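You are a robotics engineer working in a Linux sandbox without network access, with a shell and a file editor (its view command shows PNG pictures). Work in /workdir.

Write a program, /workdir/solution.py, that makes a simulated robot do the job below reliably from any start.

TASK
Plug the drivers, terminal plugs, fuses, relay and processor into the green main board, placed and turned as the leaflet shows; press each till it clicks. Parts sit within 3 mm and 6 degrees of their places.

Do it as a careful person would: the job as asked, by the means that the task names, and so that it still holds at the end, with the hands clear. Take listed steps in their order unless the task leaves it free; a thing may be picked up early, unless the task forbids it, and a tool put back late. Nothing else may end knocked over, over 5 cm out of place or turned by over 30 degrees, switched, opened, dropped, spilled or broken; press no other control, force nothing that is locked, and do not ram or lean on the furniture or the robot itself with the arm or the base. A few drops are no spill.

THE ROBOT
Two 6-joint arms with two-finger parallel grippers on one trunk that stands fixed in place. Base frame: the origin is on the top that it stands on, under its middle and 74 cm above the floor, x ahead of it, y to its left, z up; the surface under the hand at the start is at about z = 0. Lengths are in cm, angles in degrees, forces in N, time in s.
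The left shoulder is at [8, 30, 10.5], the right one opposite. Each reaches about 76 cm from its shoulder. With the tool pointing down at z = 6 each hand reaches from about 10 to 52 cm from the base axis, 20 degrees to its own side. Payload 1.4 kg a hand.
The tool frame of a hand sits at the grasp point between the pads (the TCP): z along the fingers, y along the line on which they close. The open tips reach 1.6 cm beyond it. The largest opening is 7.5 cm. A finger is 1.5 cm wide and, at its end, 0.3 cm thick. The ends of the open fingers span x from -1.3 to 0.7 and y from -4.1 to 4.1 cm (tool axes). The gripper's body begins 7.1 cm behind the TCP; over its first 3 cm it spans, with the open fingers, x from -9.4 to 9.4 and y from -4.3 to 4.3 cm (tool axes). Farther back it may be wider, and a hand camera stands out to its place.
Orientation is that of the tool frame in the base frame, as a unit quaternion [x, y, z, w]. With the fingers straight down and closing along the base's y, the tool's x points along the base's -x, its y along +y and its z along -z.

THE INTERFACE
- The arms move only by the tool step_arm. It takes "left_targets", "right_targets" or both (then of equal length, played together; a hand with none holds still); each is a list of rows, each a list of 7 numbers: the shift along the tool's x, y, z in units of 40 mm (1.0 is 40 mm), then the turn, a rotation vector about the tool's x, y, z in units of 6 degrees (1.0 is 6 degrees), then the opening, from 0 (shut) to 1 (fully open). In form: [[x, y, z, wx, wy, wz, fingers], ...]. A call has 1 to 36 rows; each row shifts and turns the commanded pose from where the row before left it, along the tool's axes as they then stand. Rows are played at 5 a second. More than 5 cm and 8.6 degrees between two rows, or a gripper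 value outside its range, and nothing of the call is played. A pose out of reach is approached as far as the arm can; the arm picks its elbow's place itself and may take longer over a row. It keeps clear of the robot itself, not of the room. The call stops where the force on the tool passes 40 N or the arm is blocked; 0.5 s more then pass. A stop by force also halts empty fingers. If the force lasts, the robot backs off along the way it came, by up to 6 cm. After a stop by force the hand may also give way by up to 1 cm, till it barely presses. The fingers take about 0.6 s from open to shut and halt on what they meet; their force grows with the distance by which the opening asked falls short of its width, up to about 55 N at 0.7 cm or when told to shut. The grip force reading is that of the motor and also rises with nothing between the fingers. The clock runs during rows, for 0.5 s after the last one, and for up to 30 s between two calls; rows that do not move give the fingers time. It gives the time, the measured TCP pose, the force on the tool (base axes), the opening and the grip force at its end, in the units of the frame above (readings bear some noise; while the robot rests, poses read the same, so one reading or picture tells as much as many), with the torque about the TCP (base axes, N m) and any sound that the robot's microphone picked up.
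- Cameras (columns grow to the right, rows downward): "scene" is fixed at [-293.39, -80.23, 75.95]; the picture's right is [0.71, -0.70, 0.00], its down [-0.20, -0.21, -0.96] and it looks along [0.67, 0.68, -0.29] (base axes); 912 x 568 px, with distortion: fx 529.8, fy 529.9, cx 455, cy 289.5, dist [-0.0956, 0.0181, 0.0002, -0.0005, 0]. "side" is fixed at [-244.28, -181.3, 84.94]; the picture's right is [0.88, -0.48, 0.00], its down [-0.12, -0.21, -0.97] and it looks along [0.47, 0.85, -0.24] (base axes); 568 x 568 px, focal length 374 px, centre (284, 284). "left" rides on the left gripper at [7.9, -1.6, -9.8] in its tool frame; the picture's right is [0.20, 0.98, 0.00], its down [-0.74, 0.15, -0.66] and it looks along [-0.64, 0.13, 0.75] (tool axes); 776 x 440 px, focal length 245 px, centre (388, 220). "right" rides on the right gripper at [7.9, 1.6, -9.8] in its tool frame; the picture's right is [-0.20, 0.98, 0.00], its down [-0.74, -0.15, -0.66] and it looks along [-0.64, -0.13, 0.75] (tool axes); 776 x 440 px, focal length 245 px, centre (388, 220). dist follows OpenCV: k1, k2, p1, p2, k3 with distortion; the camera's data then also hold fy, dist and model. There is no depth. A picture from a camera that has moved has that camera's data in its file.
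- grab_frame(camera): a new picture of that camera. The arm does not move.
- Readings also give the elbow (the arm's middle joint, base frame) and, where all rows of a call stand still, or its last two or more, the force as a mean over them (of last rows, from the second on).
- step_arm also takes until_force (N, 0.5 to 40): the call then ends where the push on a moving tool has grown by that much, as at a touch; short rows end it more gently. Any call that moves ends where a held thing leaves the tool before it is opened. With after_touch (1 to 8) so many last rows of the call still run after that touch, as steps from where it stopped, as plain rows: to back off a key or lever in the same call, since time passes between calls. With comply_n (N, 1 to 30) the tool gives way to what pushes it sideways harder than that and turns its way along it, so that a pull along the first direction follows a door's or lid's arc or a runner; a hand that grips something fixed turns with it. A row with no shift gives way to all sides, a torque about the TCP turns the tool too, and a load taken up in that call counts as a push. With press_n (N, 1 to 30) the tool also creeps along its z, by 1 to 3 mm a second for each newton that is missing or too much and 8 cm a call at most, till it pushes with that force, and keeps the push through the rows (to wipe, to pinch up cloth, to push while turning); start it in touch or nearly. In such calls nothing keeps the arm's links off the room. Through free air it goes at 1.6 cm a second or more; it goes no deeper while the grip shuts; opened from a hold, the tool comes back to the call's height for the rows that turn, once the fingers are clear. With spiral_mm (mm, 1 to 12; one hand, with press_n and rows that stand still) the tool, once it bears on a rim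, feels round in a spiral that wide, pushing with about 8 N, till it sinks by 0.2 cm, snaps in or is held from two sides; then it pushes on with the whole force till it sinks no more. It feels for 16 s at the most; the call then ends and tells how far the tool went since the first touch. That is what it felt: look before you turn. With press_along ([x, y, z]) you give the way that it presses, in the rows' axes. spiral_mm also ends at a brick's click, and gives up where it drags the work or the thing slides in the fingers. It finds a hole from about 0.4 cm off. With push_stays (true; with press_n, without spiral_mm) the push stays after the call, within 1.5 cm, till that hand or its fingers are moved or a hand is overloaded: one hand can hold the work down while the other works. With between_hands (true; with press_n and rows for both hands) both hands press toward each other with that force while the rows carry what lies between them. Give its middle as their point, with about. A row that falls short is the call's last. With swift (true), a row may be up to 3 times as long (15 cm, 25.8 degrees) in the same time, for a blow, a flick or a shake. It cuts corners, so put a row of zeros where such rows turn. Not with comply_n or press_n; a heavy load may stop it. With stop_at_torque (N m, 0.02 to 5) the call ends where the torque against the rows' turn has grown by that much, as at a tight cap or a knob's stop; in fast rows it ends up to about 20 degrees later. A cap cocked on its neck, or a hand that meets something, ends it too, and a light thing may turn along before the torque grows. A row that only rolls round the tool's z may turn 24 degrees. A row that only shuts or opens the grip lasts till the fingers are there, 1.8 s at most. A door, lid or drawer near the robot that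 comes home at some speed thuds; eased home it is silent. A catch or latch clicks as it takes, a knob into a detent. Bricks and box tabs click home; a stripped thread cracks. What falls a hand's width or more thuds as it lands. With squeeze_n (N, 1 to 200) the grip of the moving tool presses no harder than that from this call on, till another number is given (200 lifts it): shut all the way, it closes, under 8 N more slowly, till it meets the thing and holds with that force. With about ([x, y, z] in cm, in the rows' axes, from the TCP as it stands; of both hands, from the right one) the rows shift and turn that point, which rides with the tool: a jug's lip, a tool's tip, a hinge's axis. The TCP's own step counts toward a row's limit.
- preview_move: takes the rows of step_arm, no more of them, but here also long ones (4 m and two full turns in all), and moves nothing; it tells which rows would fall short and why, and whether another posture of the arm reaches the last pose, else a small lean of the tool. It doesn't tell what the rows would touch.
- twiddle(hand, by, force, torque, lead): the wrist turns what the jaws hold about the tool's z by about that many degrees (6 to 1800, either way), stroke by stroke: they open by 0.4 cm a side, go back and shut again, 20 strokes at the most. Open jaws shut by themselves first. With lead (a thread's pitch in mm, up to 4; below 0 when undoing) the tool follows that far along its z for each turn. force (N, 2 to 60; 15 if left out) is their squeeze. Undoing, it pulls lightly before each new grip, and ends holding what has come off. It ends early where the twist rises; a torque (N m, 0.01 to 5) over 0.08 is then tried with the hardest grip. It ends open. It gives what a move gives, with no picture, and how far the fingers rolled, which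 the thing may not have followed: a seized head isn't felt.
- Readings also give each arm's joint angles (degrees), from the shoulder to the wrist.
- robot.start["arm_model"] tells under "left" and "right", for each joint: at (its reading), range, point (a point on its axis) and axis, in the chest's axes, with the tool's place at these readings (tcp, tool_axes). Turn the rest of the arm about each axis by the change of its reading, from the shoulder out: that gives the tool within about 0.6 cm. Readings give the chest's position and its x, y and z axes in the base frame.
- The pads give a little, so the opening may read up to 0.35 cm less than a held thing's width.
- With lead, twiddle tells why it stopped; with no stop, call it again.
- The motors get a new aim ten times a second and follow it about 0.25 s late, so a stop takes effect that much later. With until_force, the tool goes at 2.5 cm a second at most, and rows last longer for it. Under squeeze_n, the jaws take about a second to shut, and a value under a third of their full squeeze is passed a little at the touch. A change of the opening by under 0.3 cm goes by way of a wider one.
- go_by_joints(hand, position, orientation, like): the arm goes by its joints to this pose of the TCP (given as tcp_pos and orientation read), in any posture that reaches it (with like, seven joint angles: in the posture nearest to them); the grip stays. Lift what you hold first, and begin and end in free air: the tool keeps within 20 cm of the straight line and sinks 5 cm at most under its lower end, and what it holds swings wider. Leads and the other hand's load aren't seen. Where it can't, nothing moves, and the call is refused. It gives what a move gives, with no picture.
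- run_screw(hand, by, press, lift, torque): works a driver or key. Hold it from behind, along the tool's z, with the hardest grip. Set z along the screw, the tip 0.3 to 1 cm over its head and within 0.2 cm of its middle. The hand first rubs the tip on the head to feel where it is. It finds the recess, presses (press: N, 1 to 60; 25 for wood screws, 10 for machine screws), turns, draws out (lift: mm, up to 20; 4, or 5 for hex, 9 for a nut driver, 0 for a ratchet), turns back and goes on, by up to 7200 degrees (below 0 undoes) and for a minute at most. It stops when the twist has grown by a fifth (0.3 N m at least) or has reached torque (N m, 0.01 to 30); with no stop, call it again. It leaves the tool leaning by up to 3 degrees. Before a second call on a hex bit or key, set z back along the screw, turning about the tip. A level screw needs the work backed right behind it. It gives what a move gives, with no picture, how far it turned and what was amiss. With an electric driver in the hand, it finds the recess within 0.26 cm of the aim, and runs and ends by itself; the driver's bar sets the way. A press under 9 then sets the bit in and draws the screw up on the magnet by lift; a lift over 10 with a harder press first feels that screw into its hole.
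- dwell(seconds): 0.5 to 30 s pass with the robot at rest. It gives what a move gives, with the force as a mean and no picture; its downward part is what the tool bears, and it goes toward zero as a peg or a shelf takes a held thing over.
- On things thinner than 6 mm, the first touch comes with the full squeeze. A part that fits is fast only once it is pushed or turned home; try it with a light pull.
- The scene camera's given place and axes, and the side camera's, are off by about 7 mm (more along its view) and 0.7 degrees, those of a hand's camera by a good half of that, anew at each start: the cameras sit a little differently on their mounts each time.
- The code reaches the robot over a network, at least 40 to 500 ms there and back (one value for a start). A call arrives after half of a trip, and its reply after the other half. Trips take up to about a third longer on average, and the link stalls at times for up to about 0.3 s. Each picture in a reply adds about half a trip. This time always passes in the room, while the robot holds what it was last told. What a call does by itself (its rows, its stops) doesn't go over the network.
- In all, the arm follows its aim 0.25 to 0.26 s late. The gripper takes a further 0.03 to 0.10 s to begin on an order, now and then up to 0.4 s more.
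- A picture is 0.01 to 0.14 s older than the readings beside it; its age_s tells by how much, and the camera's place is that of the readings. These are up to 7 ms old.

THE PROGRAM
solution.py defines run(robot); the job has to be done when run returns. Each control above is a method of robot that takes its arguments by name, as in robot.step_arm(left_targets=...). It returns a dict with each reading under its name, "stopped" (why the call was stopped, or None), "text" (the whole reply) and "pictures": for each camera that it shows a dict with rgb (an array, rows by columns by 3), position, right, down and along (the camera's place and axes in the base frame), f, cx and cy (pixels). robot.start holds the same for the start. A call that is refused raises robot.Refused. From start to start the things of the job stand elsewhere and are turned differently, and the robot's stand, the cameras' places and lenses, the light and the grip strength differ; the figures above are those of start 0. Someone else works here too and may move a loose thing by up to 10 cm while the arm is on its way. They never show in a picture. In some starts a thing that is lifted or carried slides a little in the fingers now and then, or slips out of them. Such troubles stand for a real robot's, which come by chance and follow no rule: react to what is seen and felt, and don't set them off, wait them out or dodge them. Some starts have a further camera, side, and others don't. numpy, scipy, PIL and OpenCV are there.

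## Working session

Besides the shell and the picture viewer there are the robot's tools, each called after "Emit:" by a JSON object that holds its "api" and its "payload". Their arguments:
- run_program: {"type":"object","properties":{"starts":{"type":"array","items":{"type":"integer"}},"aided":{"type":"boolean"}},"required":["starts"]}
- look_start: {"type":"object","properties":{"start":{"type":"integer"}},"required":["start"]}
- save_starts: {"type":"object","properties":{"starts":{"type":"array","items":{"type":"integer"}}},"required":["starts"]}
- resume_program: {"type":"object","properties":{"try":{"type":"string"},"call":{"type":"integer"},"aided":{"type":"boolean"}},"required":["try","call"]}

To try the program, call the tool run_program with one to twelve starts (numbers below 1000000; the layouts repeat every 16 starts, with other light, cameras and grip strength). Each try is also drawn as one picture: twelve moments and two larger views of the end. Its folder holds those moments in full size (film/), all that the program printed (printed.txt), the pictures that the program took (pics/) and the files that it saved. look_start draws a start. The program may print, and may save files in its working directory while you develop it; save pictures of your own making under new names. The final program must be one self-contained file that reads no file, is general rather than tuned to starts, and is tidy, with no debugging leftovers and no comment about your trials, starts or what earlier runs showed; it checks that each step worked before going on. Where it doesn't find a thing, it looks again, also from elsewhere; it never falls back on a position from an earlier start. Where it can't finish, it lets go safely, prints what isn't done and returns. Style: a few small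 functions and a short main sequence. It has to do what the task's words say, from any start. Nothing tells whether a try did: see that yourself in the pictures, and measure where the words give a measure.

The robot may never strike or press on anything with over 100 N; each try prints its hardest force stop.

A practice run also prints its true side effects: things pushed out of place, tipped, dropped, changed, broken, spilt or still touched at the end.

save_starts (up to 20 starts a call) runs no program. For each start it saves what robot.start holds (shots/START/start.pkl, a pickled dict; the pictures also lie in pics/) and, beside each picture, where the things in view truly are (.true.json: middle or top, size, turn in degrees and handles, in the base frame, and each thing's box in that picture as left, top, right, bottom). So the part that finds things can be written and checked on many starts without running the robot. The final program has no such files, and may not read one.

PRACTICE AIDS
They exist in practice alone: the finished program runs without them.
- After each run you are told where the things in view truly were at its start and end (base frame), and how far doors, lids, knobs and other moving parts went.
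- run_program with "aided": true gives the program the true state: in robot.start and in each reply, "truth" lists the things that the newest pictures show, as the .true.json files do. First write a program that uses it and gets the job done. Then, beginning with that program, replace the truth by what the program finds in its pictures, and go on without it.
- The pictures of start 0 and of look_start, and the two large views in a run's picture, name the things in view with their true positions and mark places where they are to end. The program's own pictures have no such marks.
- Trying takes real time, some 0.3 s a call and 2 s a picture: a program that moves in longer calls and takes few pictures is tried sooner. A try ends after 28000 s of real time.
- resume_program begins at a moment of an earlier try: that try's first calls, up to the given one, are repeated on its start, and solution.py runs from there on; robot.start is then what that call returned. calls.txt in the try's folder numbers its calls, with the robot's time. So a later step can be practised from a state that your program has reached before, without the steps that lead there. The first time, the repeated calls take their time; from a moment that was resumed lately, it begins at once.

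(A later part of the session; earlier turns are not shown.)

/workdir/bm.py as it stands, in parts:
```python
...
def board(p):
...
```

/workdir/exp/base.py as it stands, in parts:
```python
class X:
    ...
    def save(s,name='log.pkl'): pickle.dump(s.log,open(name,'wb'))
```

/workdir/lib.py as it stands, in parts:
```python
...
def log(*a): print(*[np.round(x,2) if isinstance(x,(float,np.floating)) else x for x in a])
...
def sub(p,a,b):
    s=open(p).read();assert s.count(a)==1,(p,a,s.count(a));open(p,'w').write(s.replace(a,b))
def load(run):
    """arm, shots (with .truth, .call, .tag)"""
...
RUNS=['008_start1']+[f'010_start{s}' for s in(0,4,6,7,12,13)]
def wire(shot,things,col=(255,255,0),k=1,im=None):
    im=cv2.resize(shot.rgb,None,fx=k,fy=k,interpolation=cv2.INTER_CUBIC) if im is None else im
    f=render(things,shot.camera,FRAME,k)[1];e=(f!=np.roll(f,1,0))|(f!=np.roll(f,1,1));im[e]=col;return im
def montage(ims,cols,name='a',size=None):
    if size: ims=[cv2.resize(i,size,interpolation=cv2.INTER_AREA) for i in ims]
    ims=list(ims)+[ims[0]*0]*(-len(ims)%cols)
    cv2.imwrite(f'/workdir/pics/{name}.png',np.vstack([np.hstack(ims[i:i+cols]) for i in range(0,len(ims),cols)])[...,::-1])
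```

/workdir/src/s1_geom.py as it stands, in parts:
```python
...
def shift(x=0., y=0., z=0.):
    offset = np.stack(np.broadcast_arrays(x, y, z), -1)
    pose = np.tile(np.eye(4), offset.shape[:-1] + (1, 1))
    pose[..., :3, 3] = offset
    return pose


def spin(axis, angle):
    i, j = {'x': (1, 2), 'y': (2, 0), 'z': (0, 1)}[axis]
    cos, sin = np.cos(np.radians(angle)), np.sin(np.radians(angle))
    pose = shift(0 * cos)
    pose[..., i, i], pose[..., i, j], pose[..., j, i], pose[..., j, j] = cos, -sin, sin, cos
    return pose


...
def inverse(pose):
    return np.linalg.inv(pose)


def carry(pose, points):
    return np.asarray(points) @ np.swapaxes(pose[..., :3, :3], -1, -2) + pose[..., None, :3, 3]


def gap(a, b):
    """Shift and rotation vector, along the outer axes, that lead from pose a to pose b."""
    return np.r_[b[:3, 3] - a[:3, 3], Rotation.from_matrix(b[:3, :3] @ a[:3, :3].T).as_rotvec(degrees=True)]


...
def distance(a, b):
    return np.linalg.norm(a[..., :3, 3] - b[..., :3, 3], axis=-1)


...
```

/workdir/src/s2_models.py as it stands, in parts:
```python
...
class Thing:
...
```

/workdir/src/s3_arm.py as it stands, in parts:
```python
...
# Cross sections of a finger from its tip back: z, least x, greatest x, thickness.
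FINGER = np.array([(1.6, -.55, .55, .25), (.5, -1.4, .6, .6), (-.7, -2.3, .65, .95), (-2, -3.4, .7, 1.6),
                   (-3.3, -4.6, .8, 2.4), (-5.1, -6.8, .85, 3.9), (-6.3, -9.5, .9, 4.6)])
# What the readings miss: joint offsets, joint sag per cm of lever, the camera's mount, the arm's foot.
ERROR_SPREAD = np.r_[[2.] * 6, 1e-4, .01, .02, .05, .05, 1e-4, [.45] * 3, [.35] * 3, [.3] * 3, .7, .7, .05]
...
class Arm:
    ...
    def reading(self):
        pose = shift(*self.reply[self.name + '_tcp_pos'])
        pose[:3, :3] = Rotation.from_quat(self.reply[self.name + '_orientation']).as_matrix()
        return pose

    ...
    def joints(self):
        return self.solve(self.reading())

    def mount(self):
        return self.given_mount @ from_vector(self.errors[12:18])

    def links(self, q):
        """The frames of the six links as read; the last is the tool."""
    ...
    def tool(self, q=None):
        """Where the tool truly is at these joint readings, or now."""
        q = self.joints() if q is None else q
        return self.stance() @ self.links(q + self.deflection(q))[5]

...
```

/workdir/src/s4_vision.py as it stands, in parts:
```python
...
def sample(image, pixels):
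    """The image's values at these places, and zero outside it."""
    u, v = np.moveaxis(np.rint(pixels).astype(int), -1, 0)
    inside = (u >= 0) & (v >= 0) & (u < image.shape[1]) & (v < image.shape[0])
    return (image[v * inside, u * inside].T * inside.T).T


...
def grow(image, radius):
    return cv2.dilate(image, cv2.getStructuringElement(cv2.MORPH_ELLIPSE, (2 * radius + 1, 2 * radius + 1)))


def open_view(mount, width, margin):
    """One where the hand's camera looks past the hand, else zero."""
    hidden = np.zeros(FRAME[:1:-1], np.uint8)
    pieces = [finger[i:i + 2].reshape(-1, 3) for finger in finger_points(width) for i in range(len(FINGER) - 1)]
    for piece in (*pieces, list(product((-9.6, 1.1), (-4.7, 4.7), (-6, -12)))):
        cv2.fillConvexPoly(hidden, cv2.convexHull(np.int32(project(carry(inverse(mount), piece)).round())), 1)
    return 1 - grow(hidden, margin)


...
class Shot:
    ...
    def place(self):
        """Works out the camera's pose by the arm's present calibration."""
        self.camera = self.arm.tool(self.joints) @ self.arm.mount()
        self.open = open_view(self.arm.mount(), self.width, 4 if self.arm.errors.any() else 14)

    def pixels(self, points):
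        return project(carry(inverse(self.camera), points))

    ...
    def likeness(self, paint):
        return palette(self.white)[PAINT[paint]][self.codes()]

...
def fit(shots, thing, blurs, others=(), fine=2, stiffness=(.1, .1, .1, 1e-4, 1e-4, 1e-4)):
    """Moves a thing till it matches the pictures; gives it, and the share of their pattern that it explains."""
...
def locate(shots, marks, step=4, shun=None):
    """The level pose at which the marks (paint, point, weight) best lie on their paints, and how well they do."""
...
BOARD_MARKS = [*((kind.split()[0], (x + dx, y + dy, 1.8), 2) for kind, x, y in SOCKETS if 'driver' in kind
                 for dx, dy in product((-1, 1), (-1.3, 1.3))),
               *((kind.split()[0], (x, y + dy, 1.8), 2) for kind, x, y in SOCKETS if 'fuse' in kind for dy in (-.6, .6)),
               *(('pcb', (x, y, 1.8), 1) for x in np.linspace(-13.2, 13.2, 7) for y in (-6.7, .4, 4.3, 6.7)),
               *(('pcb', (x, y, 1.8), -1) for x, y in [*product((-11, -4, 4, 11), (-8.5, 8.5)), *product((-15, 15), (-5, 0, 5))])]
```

View /workdir/pics/a.png

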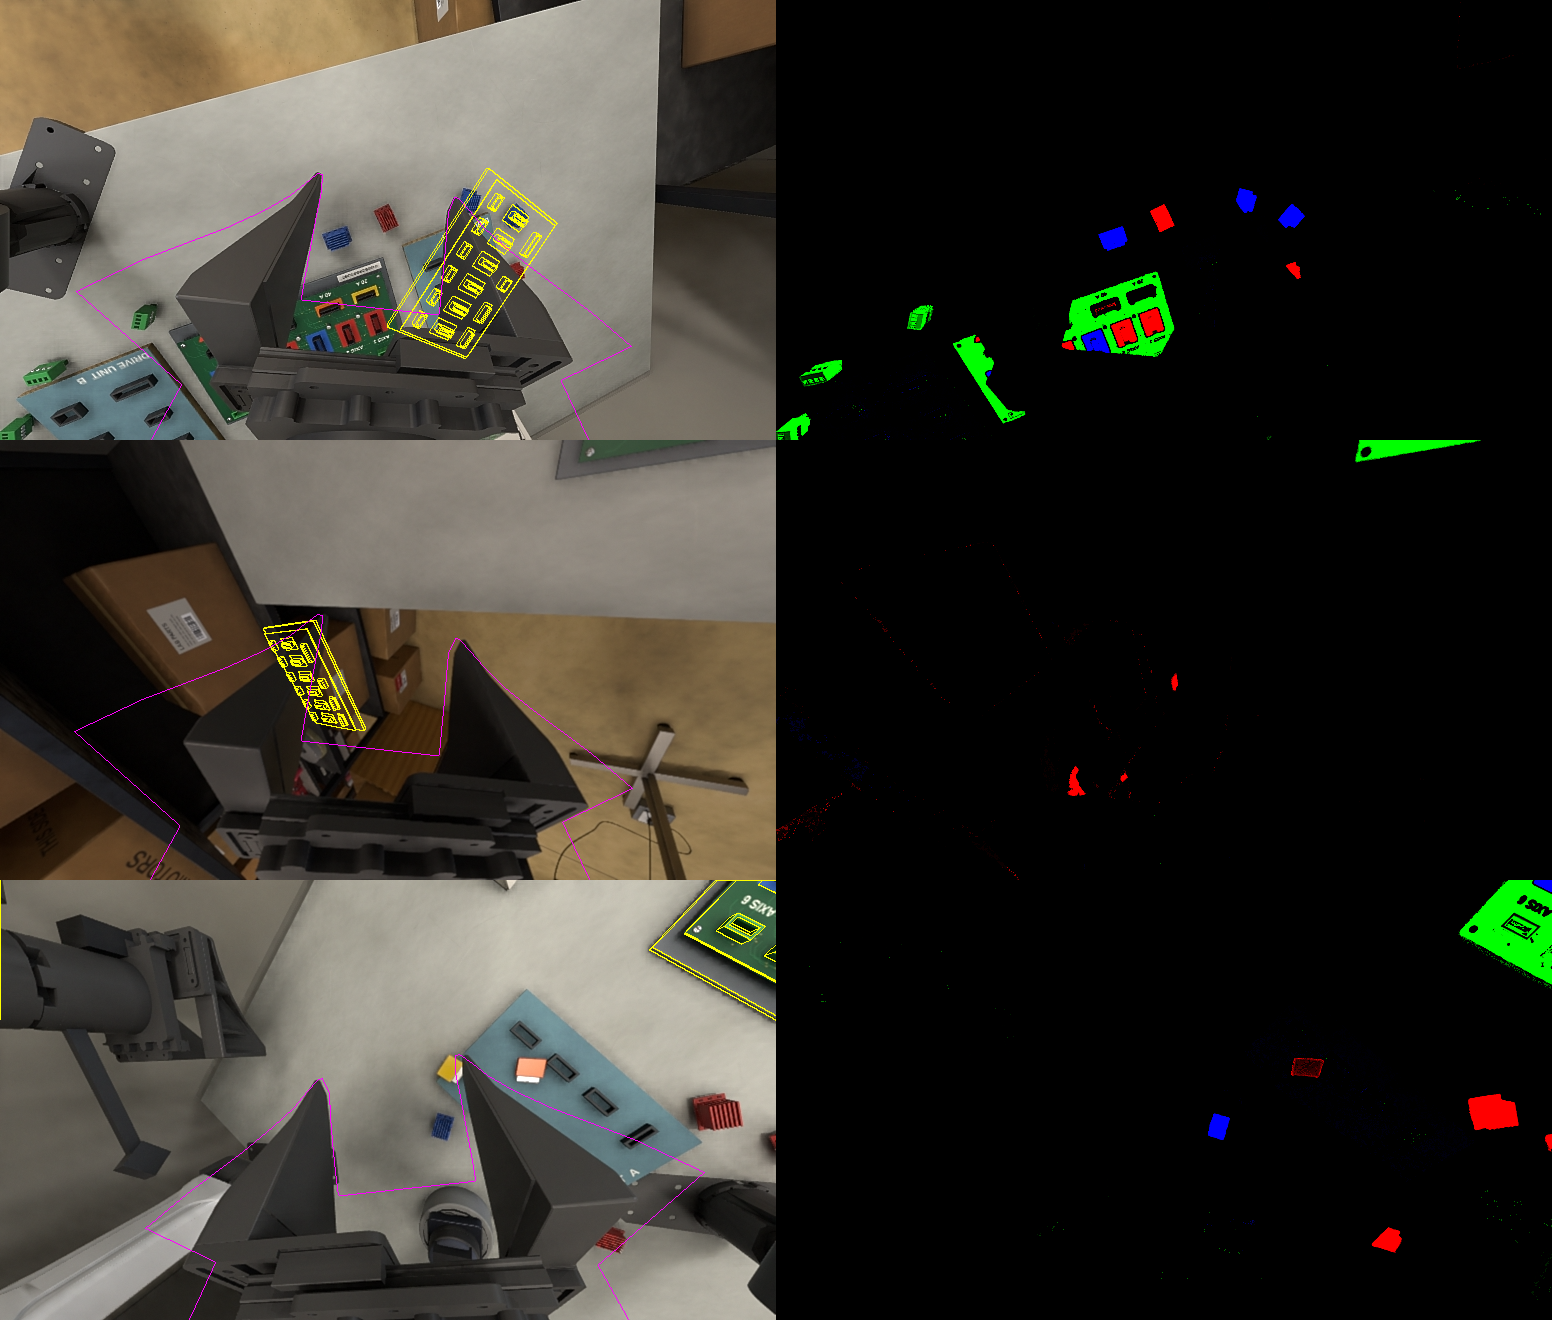

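```bash
cd /workdir && python3 - <<'E'
from lib import sub
sub('src/s3_arm.py','''(.5, -1.4, .6, .6), (-.7, -2.3, .65, .95), (-2, -3.4, .7, 1.6),
                   (-3.3, -4.6, .8, 2.4), (-5.1, -6.8, .85, 3.9), (-6.3, -9.5, .9, 4.6)])''','''(.5, -1.4, .6, .55), (-.7, -2.3, .65, .9), (-2, -3.4, .7, 1.4),
                   (-3.3, -4.6, .8, 1.9), (-5.1, -6.8, .85, 2.45), (-6.9, -9.5, .9, 2.45)])''')
sub('src/s4_vision.py','(-6, -12)','(-7, -12)')
E
cat > cal.py <<'E'
from lib import *
def calibrate(arm,sights,board):
    q=np.array([s.joints for s,_ in sights]);seen=[p for _,p in sights]
    def res(v):
        arm.errors=v[3:]*ERROR_SPREAD;B=board@shift(v[0],v[1])@spin('z',v[2])
        return np.array([gap(B,c@p)/[.05,.05,.05,.15,.15,.15] for c,p in zip(arm.tool(q)@arm.mount(),seen)]),B
    r=least_squares(lambda v:np.r_[res(v)[0].ravel(),v[3:]],np.r_[0,0,0,arm.errors/ERROR_SPREAD],loss='soft_l1',f_scale=2)
    return res(r.x)
def one(run):
    arm,S=load(run);t=time.time()
    sights=[];S=[s for s in S if not(run=='010_start0' and s.call<22)]
    tr=[t for s in S for t in s.truth if 'main' in t['name']][-1];B0=B=shift(*tr['centre'][:2])@spin('z',tr['yaw'])
    vis=lambda s:sample(s.open,s.pixels(carry(B,[m[1] for m in BOARD_MARKS]))).mean()
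    S=[s for s in S if vis(s)>.4 and distance(s.camera,B)<2*s.camera[2,3]]
    for s in S:
        p,sc=locate([s],BOARD_MARKS)
        b,share=fit([s],Thing('main board',p),(6,5,4,3,2,1.5,1,.6),fine=1)
        if share>.5: sights.append((s,inverse(s.camera)@b.pose))
        else: log('  bad',s.call,vis(s),sc,share,gap(p,b.pose),gap(B,p))
    e,B=calibrate(arm,sights,B);sights=[];sh=[]
    for s in S:
        s.place();b,share=fit([s],Thing('main board',B),(2,1,1,.6,.6),fine=1);sights.append((s,inverse(s.camera)@b.pose));sh.append(share)
    e,B=calibrate(arm,sights,B);print(run,len(S),np.array(sh),'\nrms',e.std(0),np.abs(e).max(1),'\n',arm.errors[:6],arm.errors[6:12]*100,arm.errors[12:18],arm.errors[18:],'\nboard err',gap(B0,B),time.time()-t)
    np.save(f'runs/{run}/errors.npy',arm.errors);np.save(f'runs/{run}/board.npy',B)
if __name__=='__main__':
    from multiprocessing import Pool
    Pool(2).map(one,RUNS)
E
export OMP_NUM_THREADS=1; python3 cal.py
```

```text
  bad 9 0.47 0.09 0.45 [ 0.31 -0.08 -0.1   0.43 -0.77  1.59] [-0.1  0.4  0.   0.   0.  -2. ]
  bad 27 0.47 0.06 0.25 [-0.02  0.18  0.    0.44 -0.64 -2.29] [ 0.4 -0.1  0.   0.   0.   2. ]
  bad 81 0.47 0.08 0.43 [-0.82  0.21  0.45 -1.37  0.82 -2.08] [-0.1 -1.1  0.   0.   0.   2. ]
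008_start1 12 [0.59 0.55 0.46 0.59 0.65 0.59 0.54 0.59 0.38 0.64 0.44 0.52] 
rms [2.31 1.12 0.85 0.97 1.63 0.46] [2.84 2.86 1.82 1.83 1.69 3.61 1.2  1.41 0.68 0.83 1.41 6.51] 
 [-0.19 -0.12  0.58  1.07  0.31  0.6 ] [-0.    2.11  0.65  2.55  5.59  0.  ] [ 0.01  0.2  -0.18  0.05 -0.05 -0.07] [ 0.   -0.   -0.27 -0.28 -1.38  0.  ] 
board err [-0.71  0.24  0.    0.    0.    0.38] 9.711180686950684
  bad 13 0.41 0.11 0.38 [-0.41 -0.45  1.65 -2.39 -3.36  3.55] [ 2.3 -0.5  0.   0.   0.  -6. ]
010_start6 11 [0.56 0.48 0.4  0.65 0.56 0.69 0.57 0.64 0.62 0.65 0.69] 
rms [1.33 1.33 1.48 3.21 0.98 1.44] [1.27 4.67 9.29 1.65 2.84 1.6  1.06 1.65 2.31 1.29 2.89] 
 [ 0.12 -0.84  1.66  2.37 -0.36 -2.83] [ 0.    4.87 -3.06  6.45 -4.58  0.  ] [0.22 0.65 1.06 0.04 0.19 0.04] [ 0.    0.   -0.4   0.05 -1.28  0.  ] 
board err [-1.34 -0.06  0.    0.    0.    0.16] 9.966795444488525
  bad 13 0.54 0.13 0.3 [-0.55 -0.44  1.74  3.44 11.9  -2.71] [ 0.4 -0.1  0.   0.   0.   4. ]
  bad 19 0.77 0.06 0.48 [ 0.4   0.73  0.79 -2.29 -1.63  0.87] [-0.1 -0.6  0.   0.   0.   0. ]
  bad 59 0.76 0.09 0.1 [-0.03  0.01  1.    0.6   0.39  2.23] [ 1.4 -1.1  0.   0.   0.   0. ]
  bad 91 0.53 0.06 0.24 [ 0.44  0.03  0.49 -0.45  0.42  0.14] [ 1.4 -0.6  0.   0.   0.   0. ]
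010_start12 17 [0.66 0.6  0.46 0.68 0.67 0.67 0.56 0.67 0.69 0.7  0.62 0.61 0.61 0.7  0.71 0.66 0.63] 
rms [0.97 1.17 0.62 2.87 4.45 1.13] [ 1.84  2.25 18.36  1.97  1.67  1.73  0.77  1.79  2.2   1.18  1.59  1.87  1.14  1.19  2.53  0.68  1.08] 
 [ 0.95  0.21  0.64  2.5  -1.89  0.72] [-0.    1.54 -1.45  7.6  -5.85 -0.  ] [-0.15 -0.18  0.75 -0.07  0.21  0.24] [-0.   -0.   -0.36 -0.03 -1.27  0.  ] 
board err [-0.97  0.88  0.    0.    0.    2.16] 15.633801698684692
  bad 25 0.69 0.09 0.48 [-0.15 -0.12  0.09 -0.36  3.02  1.61] [-0.7  0.3  0.   0.   0.  -1. ]
  bad 85 0.41 0.04 0.41 [-0.01  0.49 -0.58  0.08  2.35  0.93] [-0.2 -0.7  0.   0.   0.  -1. ]
  bad 87 0.41 0.05 0.43 [-0.02  0.43 -0.58 -0.35  2.5   0.83] [-0.2 -0.7  0.   0.   0.  -1. ]
010_start0 5 [0.62 0.52 0.62 0.47 0.46] 
rms [0.15 0.4  0.13 0.49 0.42 0.37] [0.93 0.6  0.26 0.4  0.74] 
 [ 0.    0.09  0.23 -2.74  1.4  -0.35] [ 0.   -0.09  0.33  1.71  1.12 -0.  ] [-0.36  0.05  0.03  0.48  0.02  0.09] [ 0.   -0.    0.04  0.01 -0.52 -0.  ] 
board err [1.11 0.33 0.   0.   0.   0.21] 5.185375928878784
  bad 17 0.69 0.03 -0.1 [-2.35  1.33 -2.91 -1.69 27.55  4.17] [ -3.5 -10.5   0.    0.    0.    1. ]
  bad 27 0.84 0.09 0.43 [-0.3  -0.63 -0.42 -2.53 -0.89  3.72] [0.5 0.  0.  0.  0.  1. ]
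  bad 29 0.93 0.06 0.19 [ 0.21  0.51 -0.38 -4.21 -1.84 -8.03] [-0.5 -1.5  0.   0.   0.  13. ]
  bad 45 0.47 0.04 -0.01 [ 0.34  0.62  0.11 -2.93  5.36 -0.15] [-3. -4.  0.  0.  0. 13.]
  bad 55 0.8 0.08 0.41 [ 1.07  0.52 -0.86 -4.62 -0.63 -5.82] [-2.  -1.5  0.   0.   0.   9. ]
010_start4 12 [0.66 0.68 0.66 0.69 0.66 0.63 0.59 0.59 0.72 0.69 0.62 0.62] 
rms [0.71 1.37 0.53 0.55 0.51 1.02] [0.9  1.45 2.08 0.97 2.71 1.06 1.88 1.26 1.84 1.48 1.95 0.63] 
 [ 0.07 -0.04 -0.22  2.67 -2.84  3.38] [ 0.    1.44 -0.37  4.98 -5.54 -0.  ] [-0.12  0.44 -0.16 -0.34 -0.26 -0.09] [ 0.   -0.   -0.56  0.02 -0.87  0.  ] 
board err [-0.91  0.84  0.    0.    0.    0.57] 10.836603164672852
  bad 17 0.71 0.09 0.32 [-0.28 -0.25 -0.78 -1.54 -2.75  0.88] [-0.2 -1.2  0.   0.   0.   3. ]
  bad 23 0.74 0.02 -0.14 [  0.12  -0.63   3.08 -15.57   6.15  -1.58] [  -1.7  -11.7    0.    -0.    -0.  -169. ]
  bad 25 0.74 0.04 0.17 [ 4.99  3.17 -4.05  4.51  7.18  3.66] [56.8  9.8  0.   0.   0.  39. ]
  bad 29 0.57 0.02 -0.12 [ 3.64 -1.32 -1.32  8.58  0.95  1.01] [  28.8  -17.2    0.    -0.    -0.  -137. ]
  bad 89 0.59 0.02 -0.14 [  1.42  -0.56   1.78 -10.85  -0.64   1.08] [   5.3   -7.7    0.    -0.    -0.  -145. ]
010_start7 9 [ 0.63  0.63 -0.32 -0.17 -0.35 -0.19 -0.15 -1.1  -0.18] 
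rms [1.08 1.67 2.02 2.45 4.23 2.18] [ 2.67  2.44  4.61 10.18  4.51  2.46  3.05  2.16  4.78] 
 [ 1.2  -3.72  5.77 -0.97  0.94  2.6 ] [ 0.   -0.27  6.25  3.67  2.15 -0.  ] [ 0.74  2.2  -1.36 -1.4  -0.54 -0.95] [ 0.   -0.   -1.    0.72 -0.94 -0.  ] 
board err [-2.15 -0.32  0.    0.    0.    6.17] 8.309637546539307
  bad 47 0.41 0.03 0.18 [0.49 0.44 0.34 0.76 0.53 1.3 ] [ 1.1 -0.4  0.   0.   0.  -4. ]
010_start13 9 [0.59 0.51 0.62 0.66 0.63 0.67 0.55 0.55 0.6 ] 
rms [0.23 0.54 0.76 0.57 0.59 0.74] [1.66 1.3  0.88 1.   1.23 0.49 0.46 1.17 1.34] 
 [-0.01  0.11 -0.41 -1.52  0.43 -1.71] [ 0.    0.21  1.37  5.22 -3.88  0.  ] [-0.25  0.01 -0.02 -0.05 -0.17 -0.17] [ 0.    0.   -0.04  0.38 -0.46 -0.  ] 
board err [ 0.67 -0.21  0.    0.    0.    0.13] 7.178531885147095
```

```bash
cd /workdir && rm runs/010_start7/errors.npy; cat > t2.py <<'E'
from lib import *
ims=[]
for run,c in(('010_start7',23),('010_start7',89),('010_start4',17),('010_start12',59)):
    arm,S=load(run);s=next(s for s in S if s.call==c);p,sc=locate([s],BOARD_MARKS);print(sc,s.white)
    im=wire(s,[Thing('main board',p)]);o=open_view(arm.mount(),7.5,0);im[o!=grow(o,1)]=(255,0,255)
    ims+=[im,np.uint8(255*np.dstack([s.likeness(k) for k in('red','pcb','blue')]))]
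montage(ims,2,size=(582,330))
E
python3 t2.py
```

```text
0.024415663 (np.float32(174.0), np.float32(170.0), np.float32(165.0))
0.02344555 (np.float32(174.0), np.float32(170.0), np.float32(165.0))
0.091213405 (np.float32(198.0), np.float32(200.0), np.float32(193.0))
0.16077365 (np.float32(166.0), np.float32(163.0), np.float32(151.0))
```

View /workdir/pics/a.png

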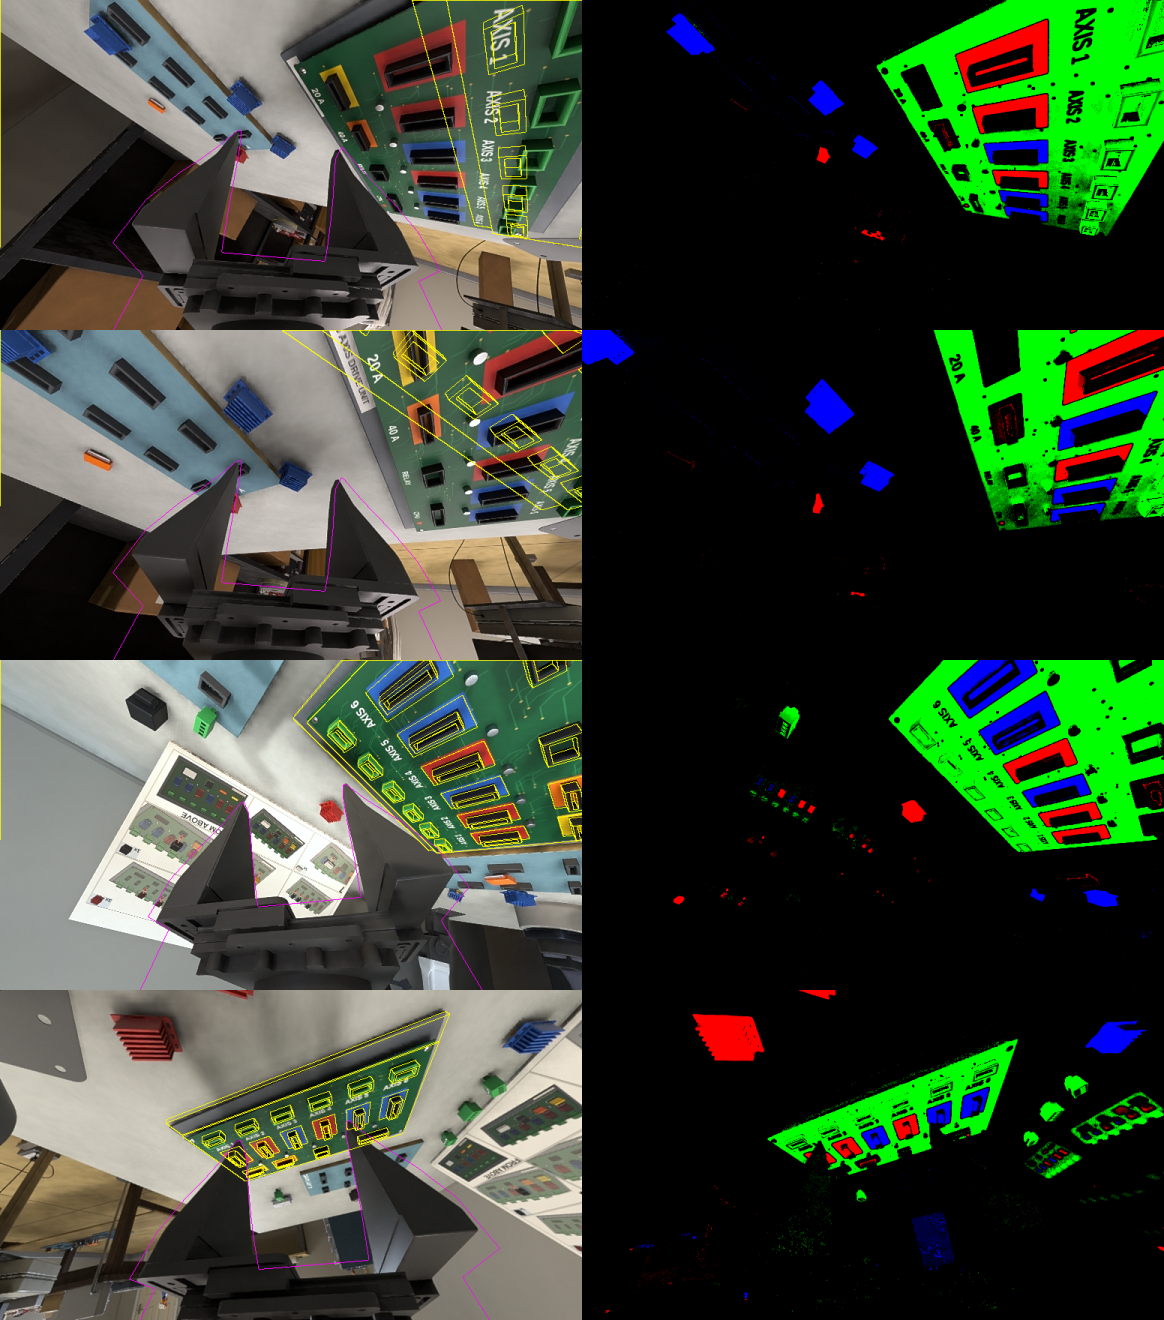

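```bash
cd /workdir && rm -f runs/*/errors.npy; cat > cal.py <<'E'
from lib import *
def calibrate(arm,sights,board):
    q=np.array([s.joints for s,_ in sights]);seen=[inverse(p) for _,p in sights]
    def res(v):
        arm.errors=v[3:]*ERROR_SPREAD;B=board@shift(v[0],v[1])@spin('z',v[2])
        return np.array([gap(B@p,c)/[.05,.05,.05,.12,.12,.12] for c,p in zip(arm.tool(q)@arm.mount(),seen)]),B
    r=least_squares(lambda v:np.r_[res(v)[0].ravel(),v[3:]],np.r_[0,0,0,arm.errors/ERROR_SPREAD],loss='soft_l1',f_scale=2)
    return res(r.x)
def one(run):
    arm,S=load(run);t=time.time()
    sights=[];S=[s for s in S if not(run=='010_start0' and s.call<22)]
    tr=[t for s in S for t in s.truth if 'main' in t['name']][-1];B0=B=shift(*tr['centre'][:2])@spin('z',tr['yaw'])
    vis=lambda s:sample(s.open,s.pixels(carry(B,[m[1] for m in BOARD_MARKS]))).mean()
    S=sorted([s for s in S if vis(s)>.4 and distance(s.camera,B)<2*s.camera[2,3]],key=lambda s:-s.camera[2,3])
    for s in S:
        s.place();p,sc=locate([s],BOARD_MARKS)
        b,share=fit([s],Thing('main board',p),(6,5,4,3,2,2,1.5,1,1,.6,.6),fine=1)
        if share>.4: sights.append((s,inverse(s.camera)@b.pose));e,B=calibrate(arm,sights,B)
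        else: log('  bad',s.call,vis(s),sc,share,gap(p,b.pose),gap(B,p))
    print(run,len(S),'rms',e.std(0),np.abs(e).max(1),'\n',arm.errors[:6],arm.errors[6:12]*100,arm.errors[12:18],arm.errors[18:],'\nboard err',gap(B0,B),time.time()-t)
    np.save(f'runs/{run}/errors.npy',arm.errors);np.save(f'runs/{run}/board.npy',B)
    pickle.dump((arm.name,arm.given_mount,B0,[(s.joints,p) for s,p in sights]),open(f'runs/{run}/sights.pkl','wb'))
if __name__=='__main__':
    from multiprocessing import Pool
    Pool(2).map(one,RUNS)
E
export OMP_NUM_THREADS=1; python3 cal.py
```

```text
  bad 27 0.49 0.08 0.3 [-0.14  0.2   0.05  0.67 -0.2  -1.53] [ 0.37 -0.28  0.    0.    0.    1.95]
008_start1 12 rms [3.15 2.08 3.61 1.46 2.58 0.63] [ 4.54  1.66  8.09  5.03  1.29 11.88  2.42  1.34  3.39  2.19  5.81] 
 [-0.26  0.06  0.7   1.14  0.59  0.55] [-0.    1.2   1.12  1.61  6.55  0.  ] [-0.05  0.2  -0.23 -0.07 -0.08 -0.08] [ 0.    0.   -0.42 -0.55 -1.67  0.  ] 
board err [-0.91  0.4   0.    0.    0.    0.42] 10.239646673202515
010_start6 11 rms [7.4  5.77 5.34 4.97 1.91 2.26] [ 2.52 16.8   7.87 23.6   3.48  4.31  2.19  2.22  2.77  3.16  1.56] 
 [ 3.84  0.25 -0.09  3.66 -0.29 -2.69] [ -0.     1.06  -1.92   2.92 -12.02  -0.  ] [ 0.28  0.38  1.23 -0.08  0.11 -0.04] [ 0.    0.   -0.67  0.06 -1.26  0.  ] 
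board err [-1.19  1.16  0.    0.    0.    3.72] 11.534338474273682
  bad 13 0.63 0.16 0.29 [-0.17  0.01  0.16 -1.76  6.29  1.52] [-0.84 -1.26  0.    0.    0.   -2.21]
010_start12 17 rms [1.28 1.52 0.75 1.3  0.95 1.41] [3.9  2.45 0.82 1.86 1.71 2.99 2.11 1.7  1.33 3.03 2.81 1.22 1.02 1.53 0.98 2.  ] 
 [ 0.28  0.05  0.99  1.97 -1.94  0.73] [-0.    1.44 -1.15  7.53 -3.7  -0.  ] [-0.15 -0.14  0.75  0.01  0.22  0.25] [-0.   -0.   -0.14 -0.09 -0.99  0.  ] 
board err [-1.   0.6  0.   0.   0.   1.5] 16.366783618927002
010_start0 5 rms [0.47 0.84 0.82 0.69 0.59 0.74] [1.18 0.96 1.6  1.39 0.34] 
 [-0.01  0.72  0.28 -2.68  1.32 -0.35] [-0.   -0.16  0.02  1.74  0.66 -0.  ] [-0.35 -0.03  0.06  0.53  0.04  0.1 ] [-0.   -0.    0.04  0.04 -1.16  0.  ] 
board err [1.17 0.3  0.   0.   0.   0.19] 5.2597010135650635
  bad 21 0.63 0.05 0.31 [-0.15  0.27  0.18 -0.18  1.05 -0.07] [-0.57 -0.31  0.    0.    0.    0.39]
010_start4 12 rms [0.87 1.36 1.17 0.78 0.96 1.3 ] [0.99 2.98 2.22 2.04 1.6  1.07 1.66 0.82 2.   2.19 1.44] 
 [-0.02 -0.2   0.35  1.87 -2.81  3.28] [ 0.    1.81  0.6   5.9  -5.27  0.  ] [-0.13  0.5  -0.17 -0.38 -0.27 -0.1 ] [-0.   -0.   -0.25  0.05 -0.82 -0.  ] 
board err [-0.93  0.81  0.    0.    0.    0.61] 11.600197553634644
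  bad 17 0.73 0.1 0.33 [-0.3  -0.43 -0.65  0.23 -1.06  1.37] [-1.81 -1.48  0.    0.    0.   -1.39]
010_start7 9 rms [0.6  1.   0.25 0.95 0.73 0.96] [1.12 1.92 1.8  0.68 0.66 0.79 0.49 1.69] 
 [ 0.02  0.52  0.86  3.46  1.   -4.14] [ 0.    1.47 -0.15  2.73  6.14 -0.  ] [ 0.33  0.01 -0.53 -0.02  0.06  0.12] [-0.   -0.   -0.14  0.03 -1.2  -0.  ] 
board err [-1.85  0.45  0.    0.    0.    0.63] 9.694646120071411
010_start13 9 rms [1.06 1.07 1.08 0.71 0.78 0.99] [2.33 1.4  0.79 1.79 1.2  1.08 1.67 1.7  2.04] 
 [ 0.02  0.16 -0.76 -1.25  0.41 -1.74] [ 0.    0.51  1.59  2.91 -3.93 -0.  ] [-0.27  0.01  0.01 -0.05 -0.17 -0.17] [-0.   -0.   -0.15  0.31 -0.49  0.  ] 
board err [ 0.69 -0.19  0.    0.    0.    0.18] 8.11302900314331
```

```bash
cd /workdir && cat > t2.py <<'E'
from cal import *
for run in('008_start1','010_start6'):
    arm,S=load(run);B=np.load(f'runs/{run}/board.npy');st,R=pickle.load(open(f'runs/{run}/rec.pkl','rb'))
    vis=lambda s:sample(s.open,s.pixels(carry(B,[m[1] for m in BOARD_MARKS]))).mean();sights=[]
    for s in S:
      if vis(s)>.4 and distance(s.camera,B)<2*s.camera[2,3]:
        b,share=fit([s],Thing('main board',B),(3,2,1.5,1,1,.6,.6),fine=1);b2,share2=fit([s],b,(1,1,.6,.6,.6,.6,.6,.6),fine=2)
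        c=lambda b:B@inverse(b.pose)@s.camera
        arm.reply=R[s.call-2][2]
        log(s.call,s.joints.round(),vis(s),s.camera[2,3],share,share2,gap(s.camera,c(b)),gap(c(b),c(b2)),distance(arm.reading(),arm.links(s.joints)[5]));sights.append((s,inverse(s.camera)@b2.pose))
    e,B=calibrate(arm,sights,B);print(e.std(0),np.abs(e).max(1))
E
python3 t2.py
```

```text
5 [  35.   -3.   92.   59.  113. -100.] 0.79 36.19 0.59 0.59 [-0.05  0.21  0.04 -0.42  0.12 -0.1 ] [ 0.03 -0.04  0.    0.07  0.05  0.01] 0.06
7 [ 82. -42. 125.  70. 122. -89.] 0.46 32.0 0.55 0.55 [-0.38 -0.01 -0.02 -0.02 -0.05 -0.04] [ 0.02 -0.01  0.03  0.02  0.05  0.03] 0.07
9 [  -8.    6.   85.   81.  111. -109.] 0.54 32.95 0.46 0.46 [-0.04  0.02  0.12  0.3  -0.1  -0.01] [-0.04 -0.02  0.04  0.05 -0.04  0.04] 0.09
11 [  81.  -12.  122.   77.  132. -107.] 0.94 28.98 0.59 0.59 [-0.01 -0.07  0.03 -0.15  0.61  0.03] [-0.01  0.    0.02 -0.02  0.   -0.  ] 0.06
13 [ 32. -12. 126.  40.  98. -54.] 0.71 16.65 0.65 0.65 [ 0.02 -0.13  0.05  0.17  0.41 -0.04] [ 0.    0.01  0.   -0.01  0.01 -0.04] 0.06
15 [ 40.  26.  83.  81.  93. -92.] 0.41 19.44 0.62 0.63 [-0.02  0.07 -0.32 -0.34  0.45  0.25] [ 0.01 -0.01 -0.    0.04  0.02 -0.  ] 0.09
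17 [ 38.  20.  90.  69. 119.  42.] 0.86 14.63 0.59 0.6 [-0.22  0.01  0.    0.05  0.69  0.01] [-0.    0.   -0.    0.01 -0.01 -0.01] 0.07
21 [  -2.    1.  115.   36.   64. -102.] 0.66 14.69 0.53 0.53 [ 0.11 -0.03  0.   -0.    0.23 -0.09] [ 0.   -0.    0.01  0.02  0.    0.  ] 0.06
23 [   7.   12.   96.   55.   72. -108.] 0.64 18.63 0.59 0.6 [-0.    0.02 -0.01  0.16  0.13  0.16] [ 0.   -0.    0.    0.02  0.01 -0.  ] 0.05
27 [ 10.  11. 103.  34. 118. 101.] 0.49 17.38 0.36 0.37 [-0.12  0.14 -0.05 -0.21  0.21 -0.08] [ 0.02  0.   -0.01  0.01  0.06  0.02] 0.04
33 [-42.  31.  81.  61.  44. 109.] 0.91 26.08 0.64 0.65 [ 0.    0.06  0.06 -0.09  0.   -0.02] [-0.02 -0.   -0.01 -0.01 -0.01  0.02] 0.07
81 [ 53. -46. 123.  86.  95.  25.] 0.59 22.49 0.45 0.45 [ 0.2  -0.26 -0.28  0.22 -0.11  0.13] [-0.07  0.01  0.15 -0.02  0.14  0.04] 0.03
83 [ 49. -43. 120.  87.  90.  27.] 0.51 24.28 0.54 0.55 [ 0.11 -0.15 -0.46 -0.07 -0.34  0.12] [-0.06 -0.    0.11  0.02  0.09  0.03] 0.04
[2.9  1.76 2.99 1.6  1.97 0.77] [4.2  7.4  3.11 2.98 3.02 3.92 4.89 3.23 1.71 1.66 1.48 4.05 8.62]
7 [  82.  -11.  102.   81.  125. -104.] 0.81 34.73 0.56 0.57 [ 0.1   0.14 -0.03 -0.25 -0.16 -0.23] [ 0.02 -0.01  0.01  0.02  0.05  0.01] 0.05
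9 [ 37.  11. 107.  73. 139. -91.] 0.51 26.26 0.53 0.55 [-0.17  0.41 -0.3  -0.73 -0.3   0.39] [ 0.05 -0.1   0.13  0.27 -0.01 -0.08] 0.04
11 [  80.   -2.   92.   66.  117. -109.] 0.51 34.88 0.57 0.58 [ 0.11  0.    0.04 -0.06 -0.09 -0.2 ] [ 0.05 -0.03  0.03  0.06  0.08 -0.01] 0.07
13 [  -1.  -21.  116.   70.  128. -111.] 0.53 32.93 0.43 0.45 [ 0.1  -0.59 -0.36  1.26  0.31 -0.03] [ 0.04  0.12  0.06 -0.23  0.07  0.02] 0.04
15 [-16. -17. 127.  77.  78. -98.] 0.76 15.99 0.65 0.66 [ 0.21  0.13  0.09 -0.03 -0.05  0.15] [-0.    0.   -0.   -0.   -0.02 -0.  ] 0.06
17 [ 13.   5. 111.  62.  96. -88.] 0.47 17.91 0.56 0.58 [-0.   -0.11 -0.1   0.37  0.31 -0.14] [ 0.    0.02  0.02 -0.03 -0.03  0.03] 0.04
19 [ 19. -11. 123.  59. 106.   7.] 0.74 16.13 0.69 0.71 [-0.07 -0.11  0.04  0.03  0.08 -0.13] [ 0.    0.   -0.   -0.01 -0.   -0.  ] 0.04
21 [ -2.  12. 103.  73. 128. 102.] 0.49 10.92 0.58 0.59 [-0.06  0.06 -0.15 -0.2   0.14  0.12] [ 0.01  0.02  0.02  0.01 -0.04  0.04] 0.08
23 [ 27.   6. 107.  74. 122.  89.] 0.79 12.75 0.63 0.63 [ 0.13 -0.1   0.05  0.22 -0.01 -0.22] [ 0.01  0.   -0.01 -0.01  0.05 -0.01] 0.04
25 [ 52. -26. 137.  54. 129.  46.] 0.81 11.07 0.58 0.59 [ 0.02 -0.16  0.06 -0.15  0.15 -0.15] [ 0.    0.   -0.   -0.01  0.   -0.01] 0.04
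27 [ 26.   6. 107.  74. 122.  89.] 0.79 12.88 0.61 0.62 [ 0.03  0.01  0.09  0.27 -0.04  0.11] [ 0.01  0.   -0.01 -0.02  0.05 -0.01] 0.06
29 [ -9. -62. 157.  30.  83. -50.] 0.6 10.41 0.66 0.67 [-0.08  0.04 -0.   -0.15 -0.14 -0.07] [-0. -0.  0. -0.  0. -0.] 0.03
37 [ 81. -20. 105.  55.  94.  92.] 0.43 30.9 0.43 0.43 [ 0.69  0.19 -0.86 -0.89  0.08 -0.37] [ 0.03  0.02  0.09 -0.01  0.15  0.04] 0.02
[1.78 4.52 4.2  3.6  1.78 1.38] [ 2.1   5.13  1.85 14.45  2.33  2.46  2.77  1.94  1.52  1.1   1.89  5.2  14.18]
```

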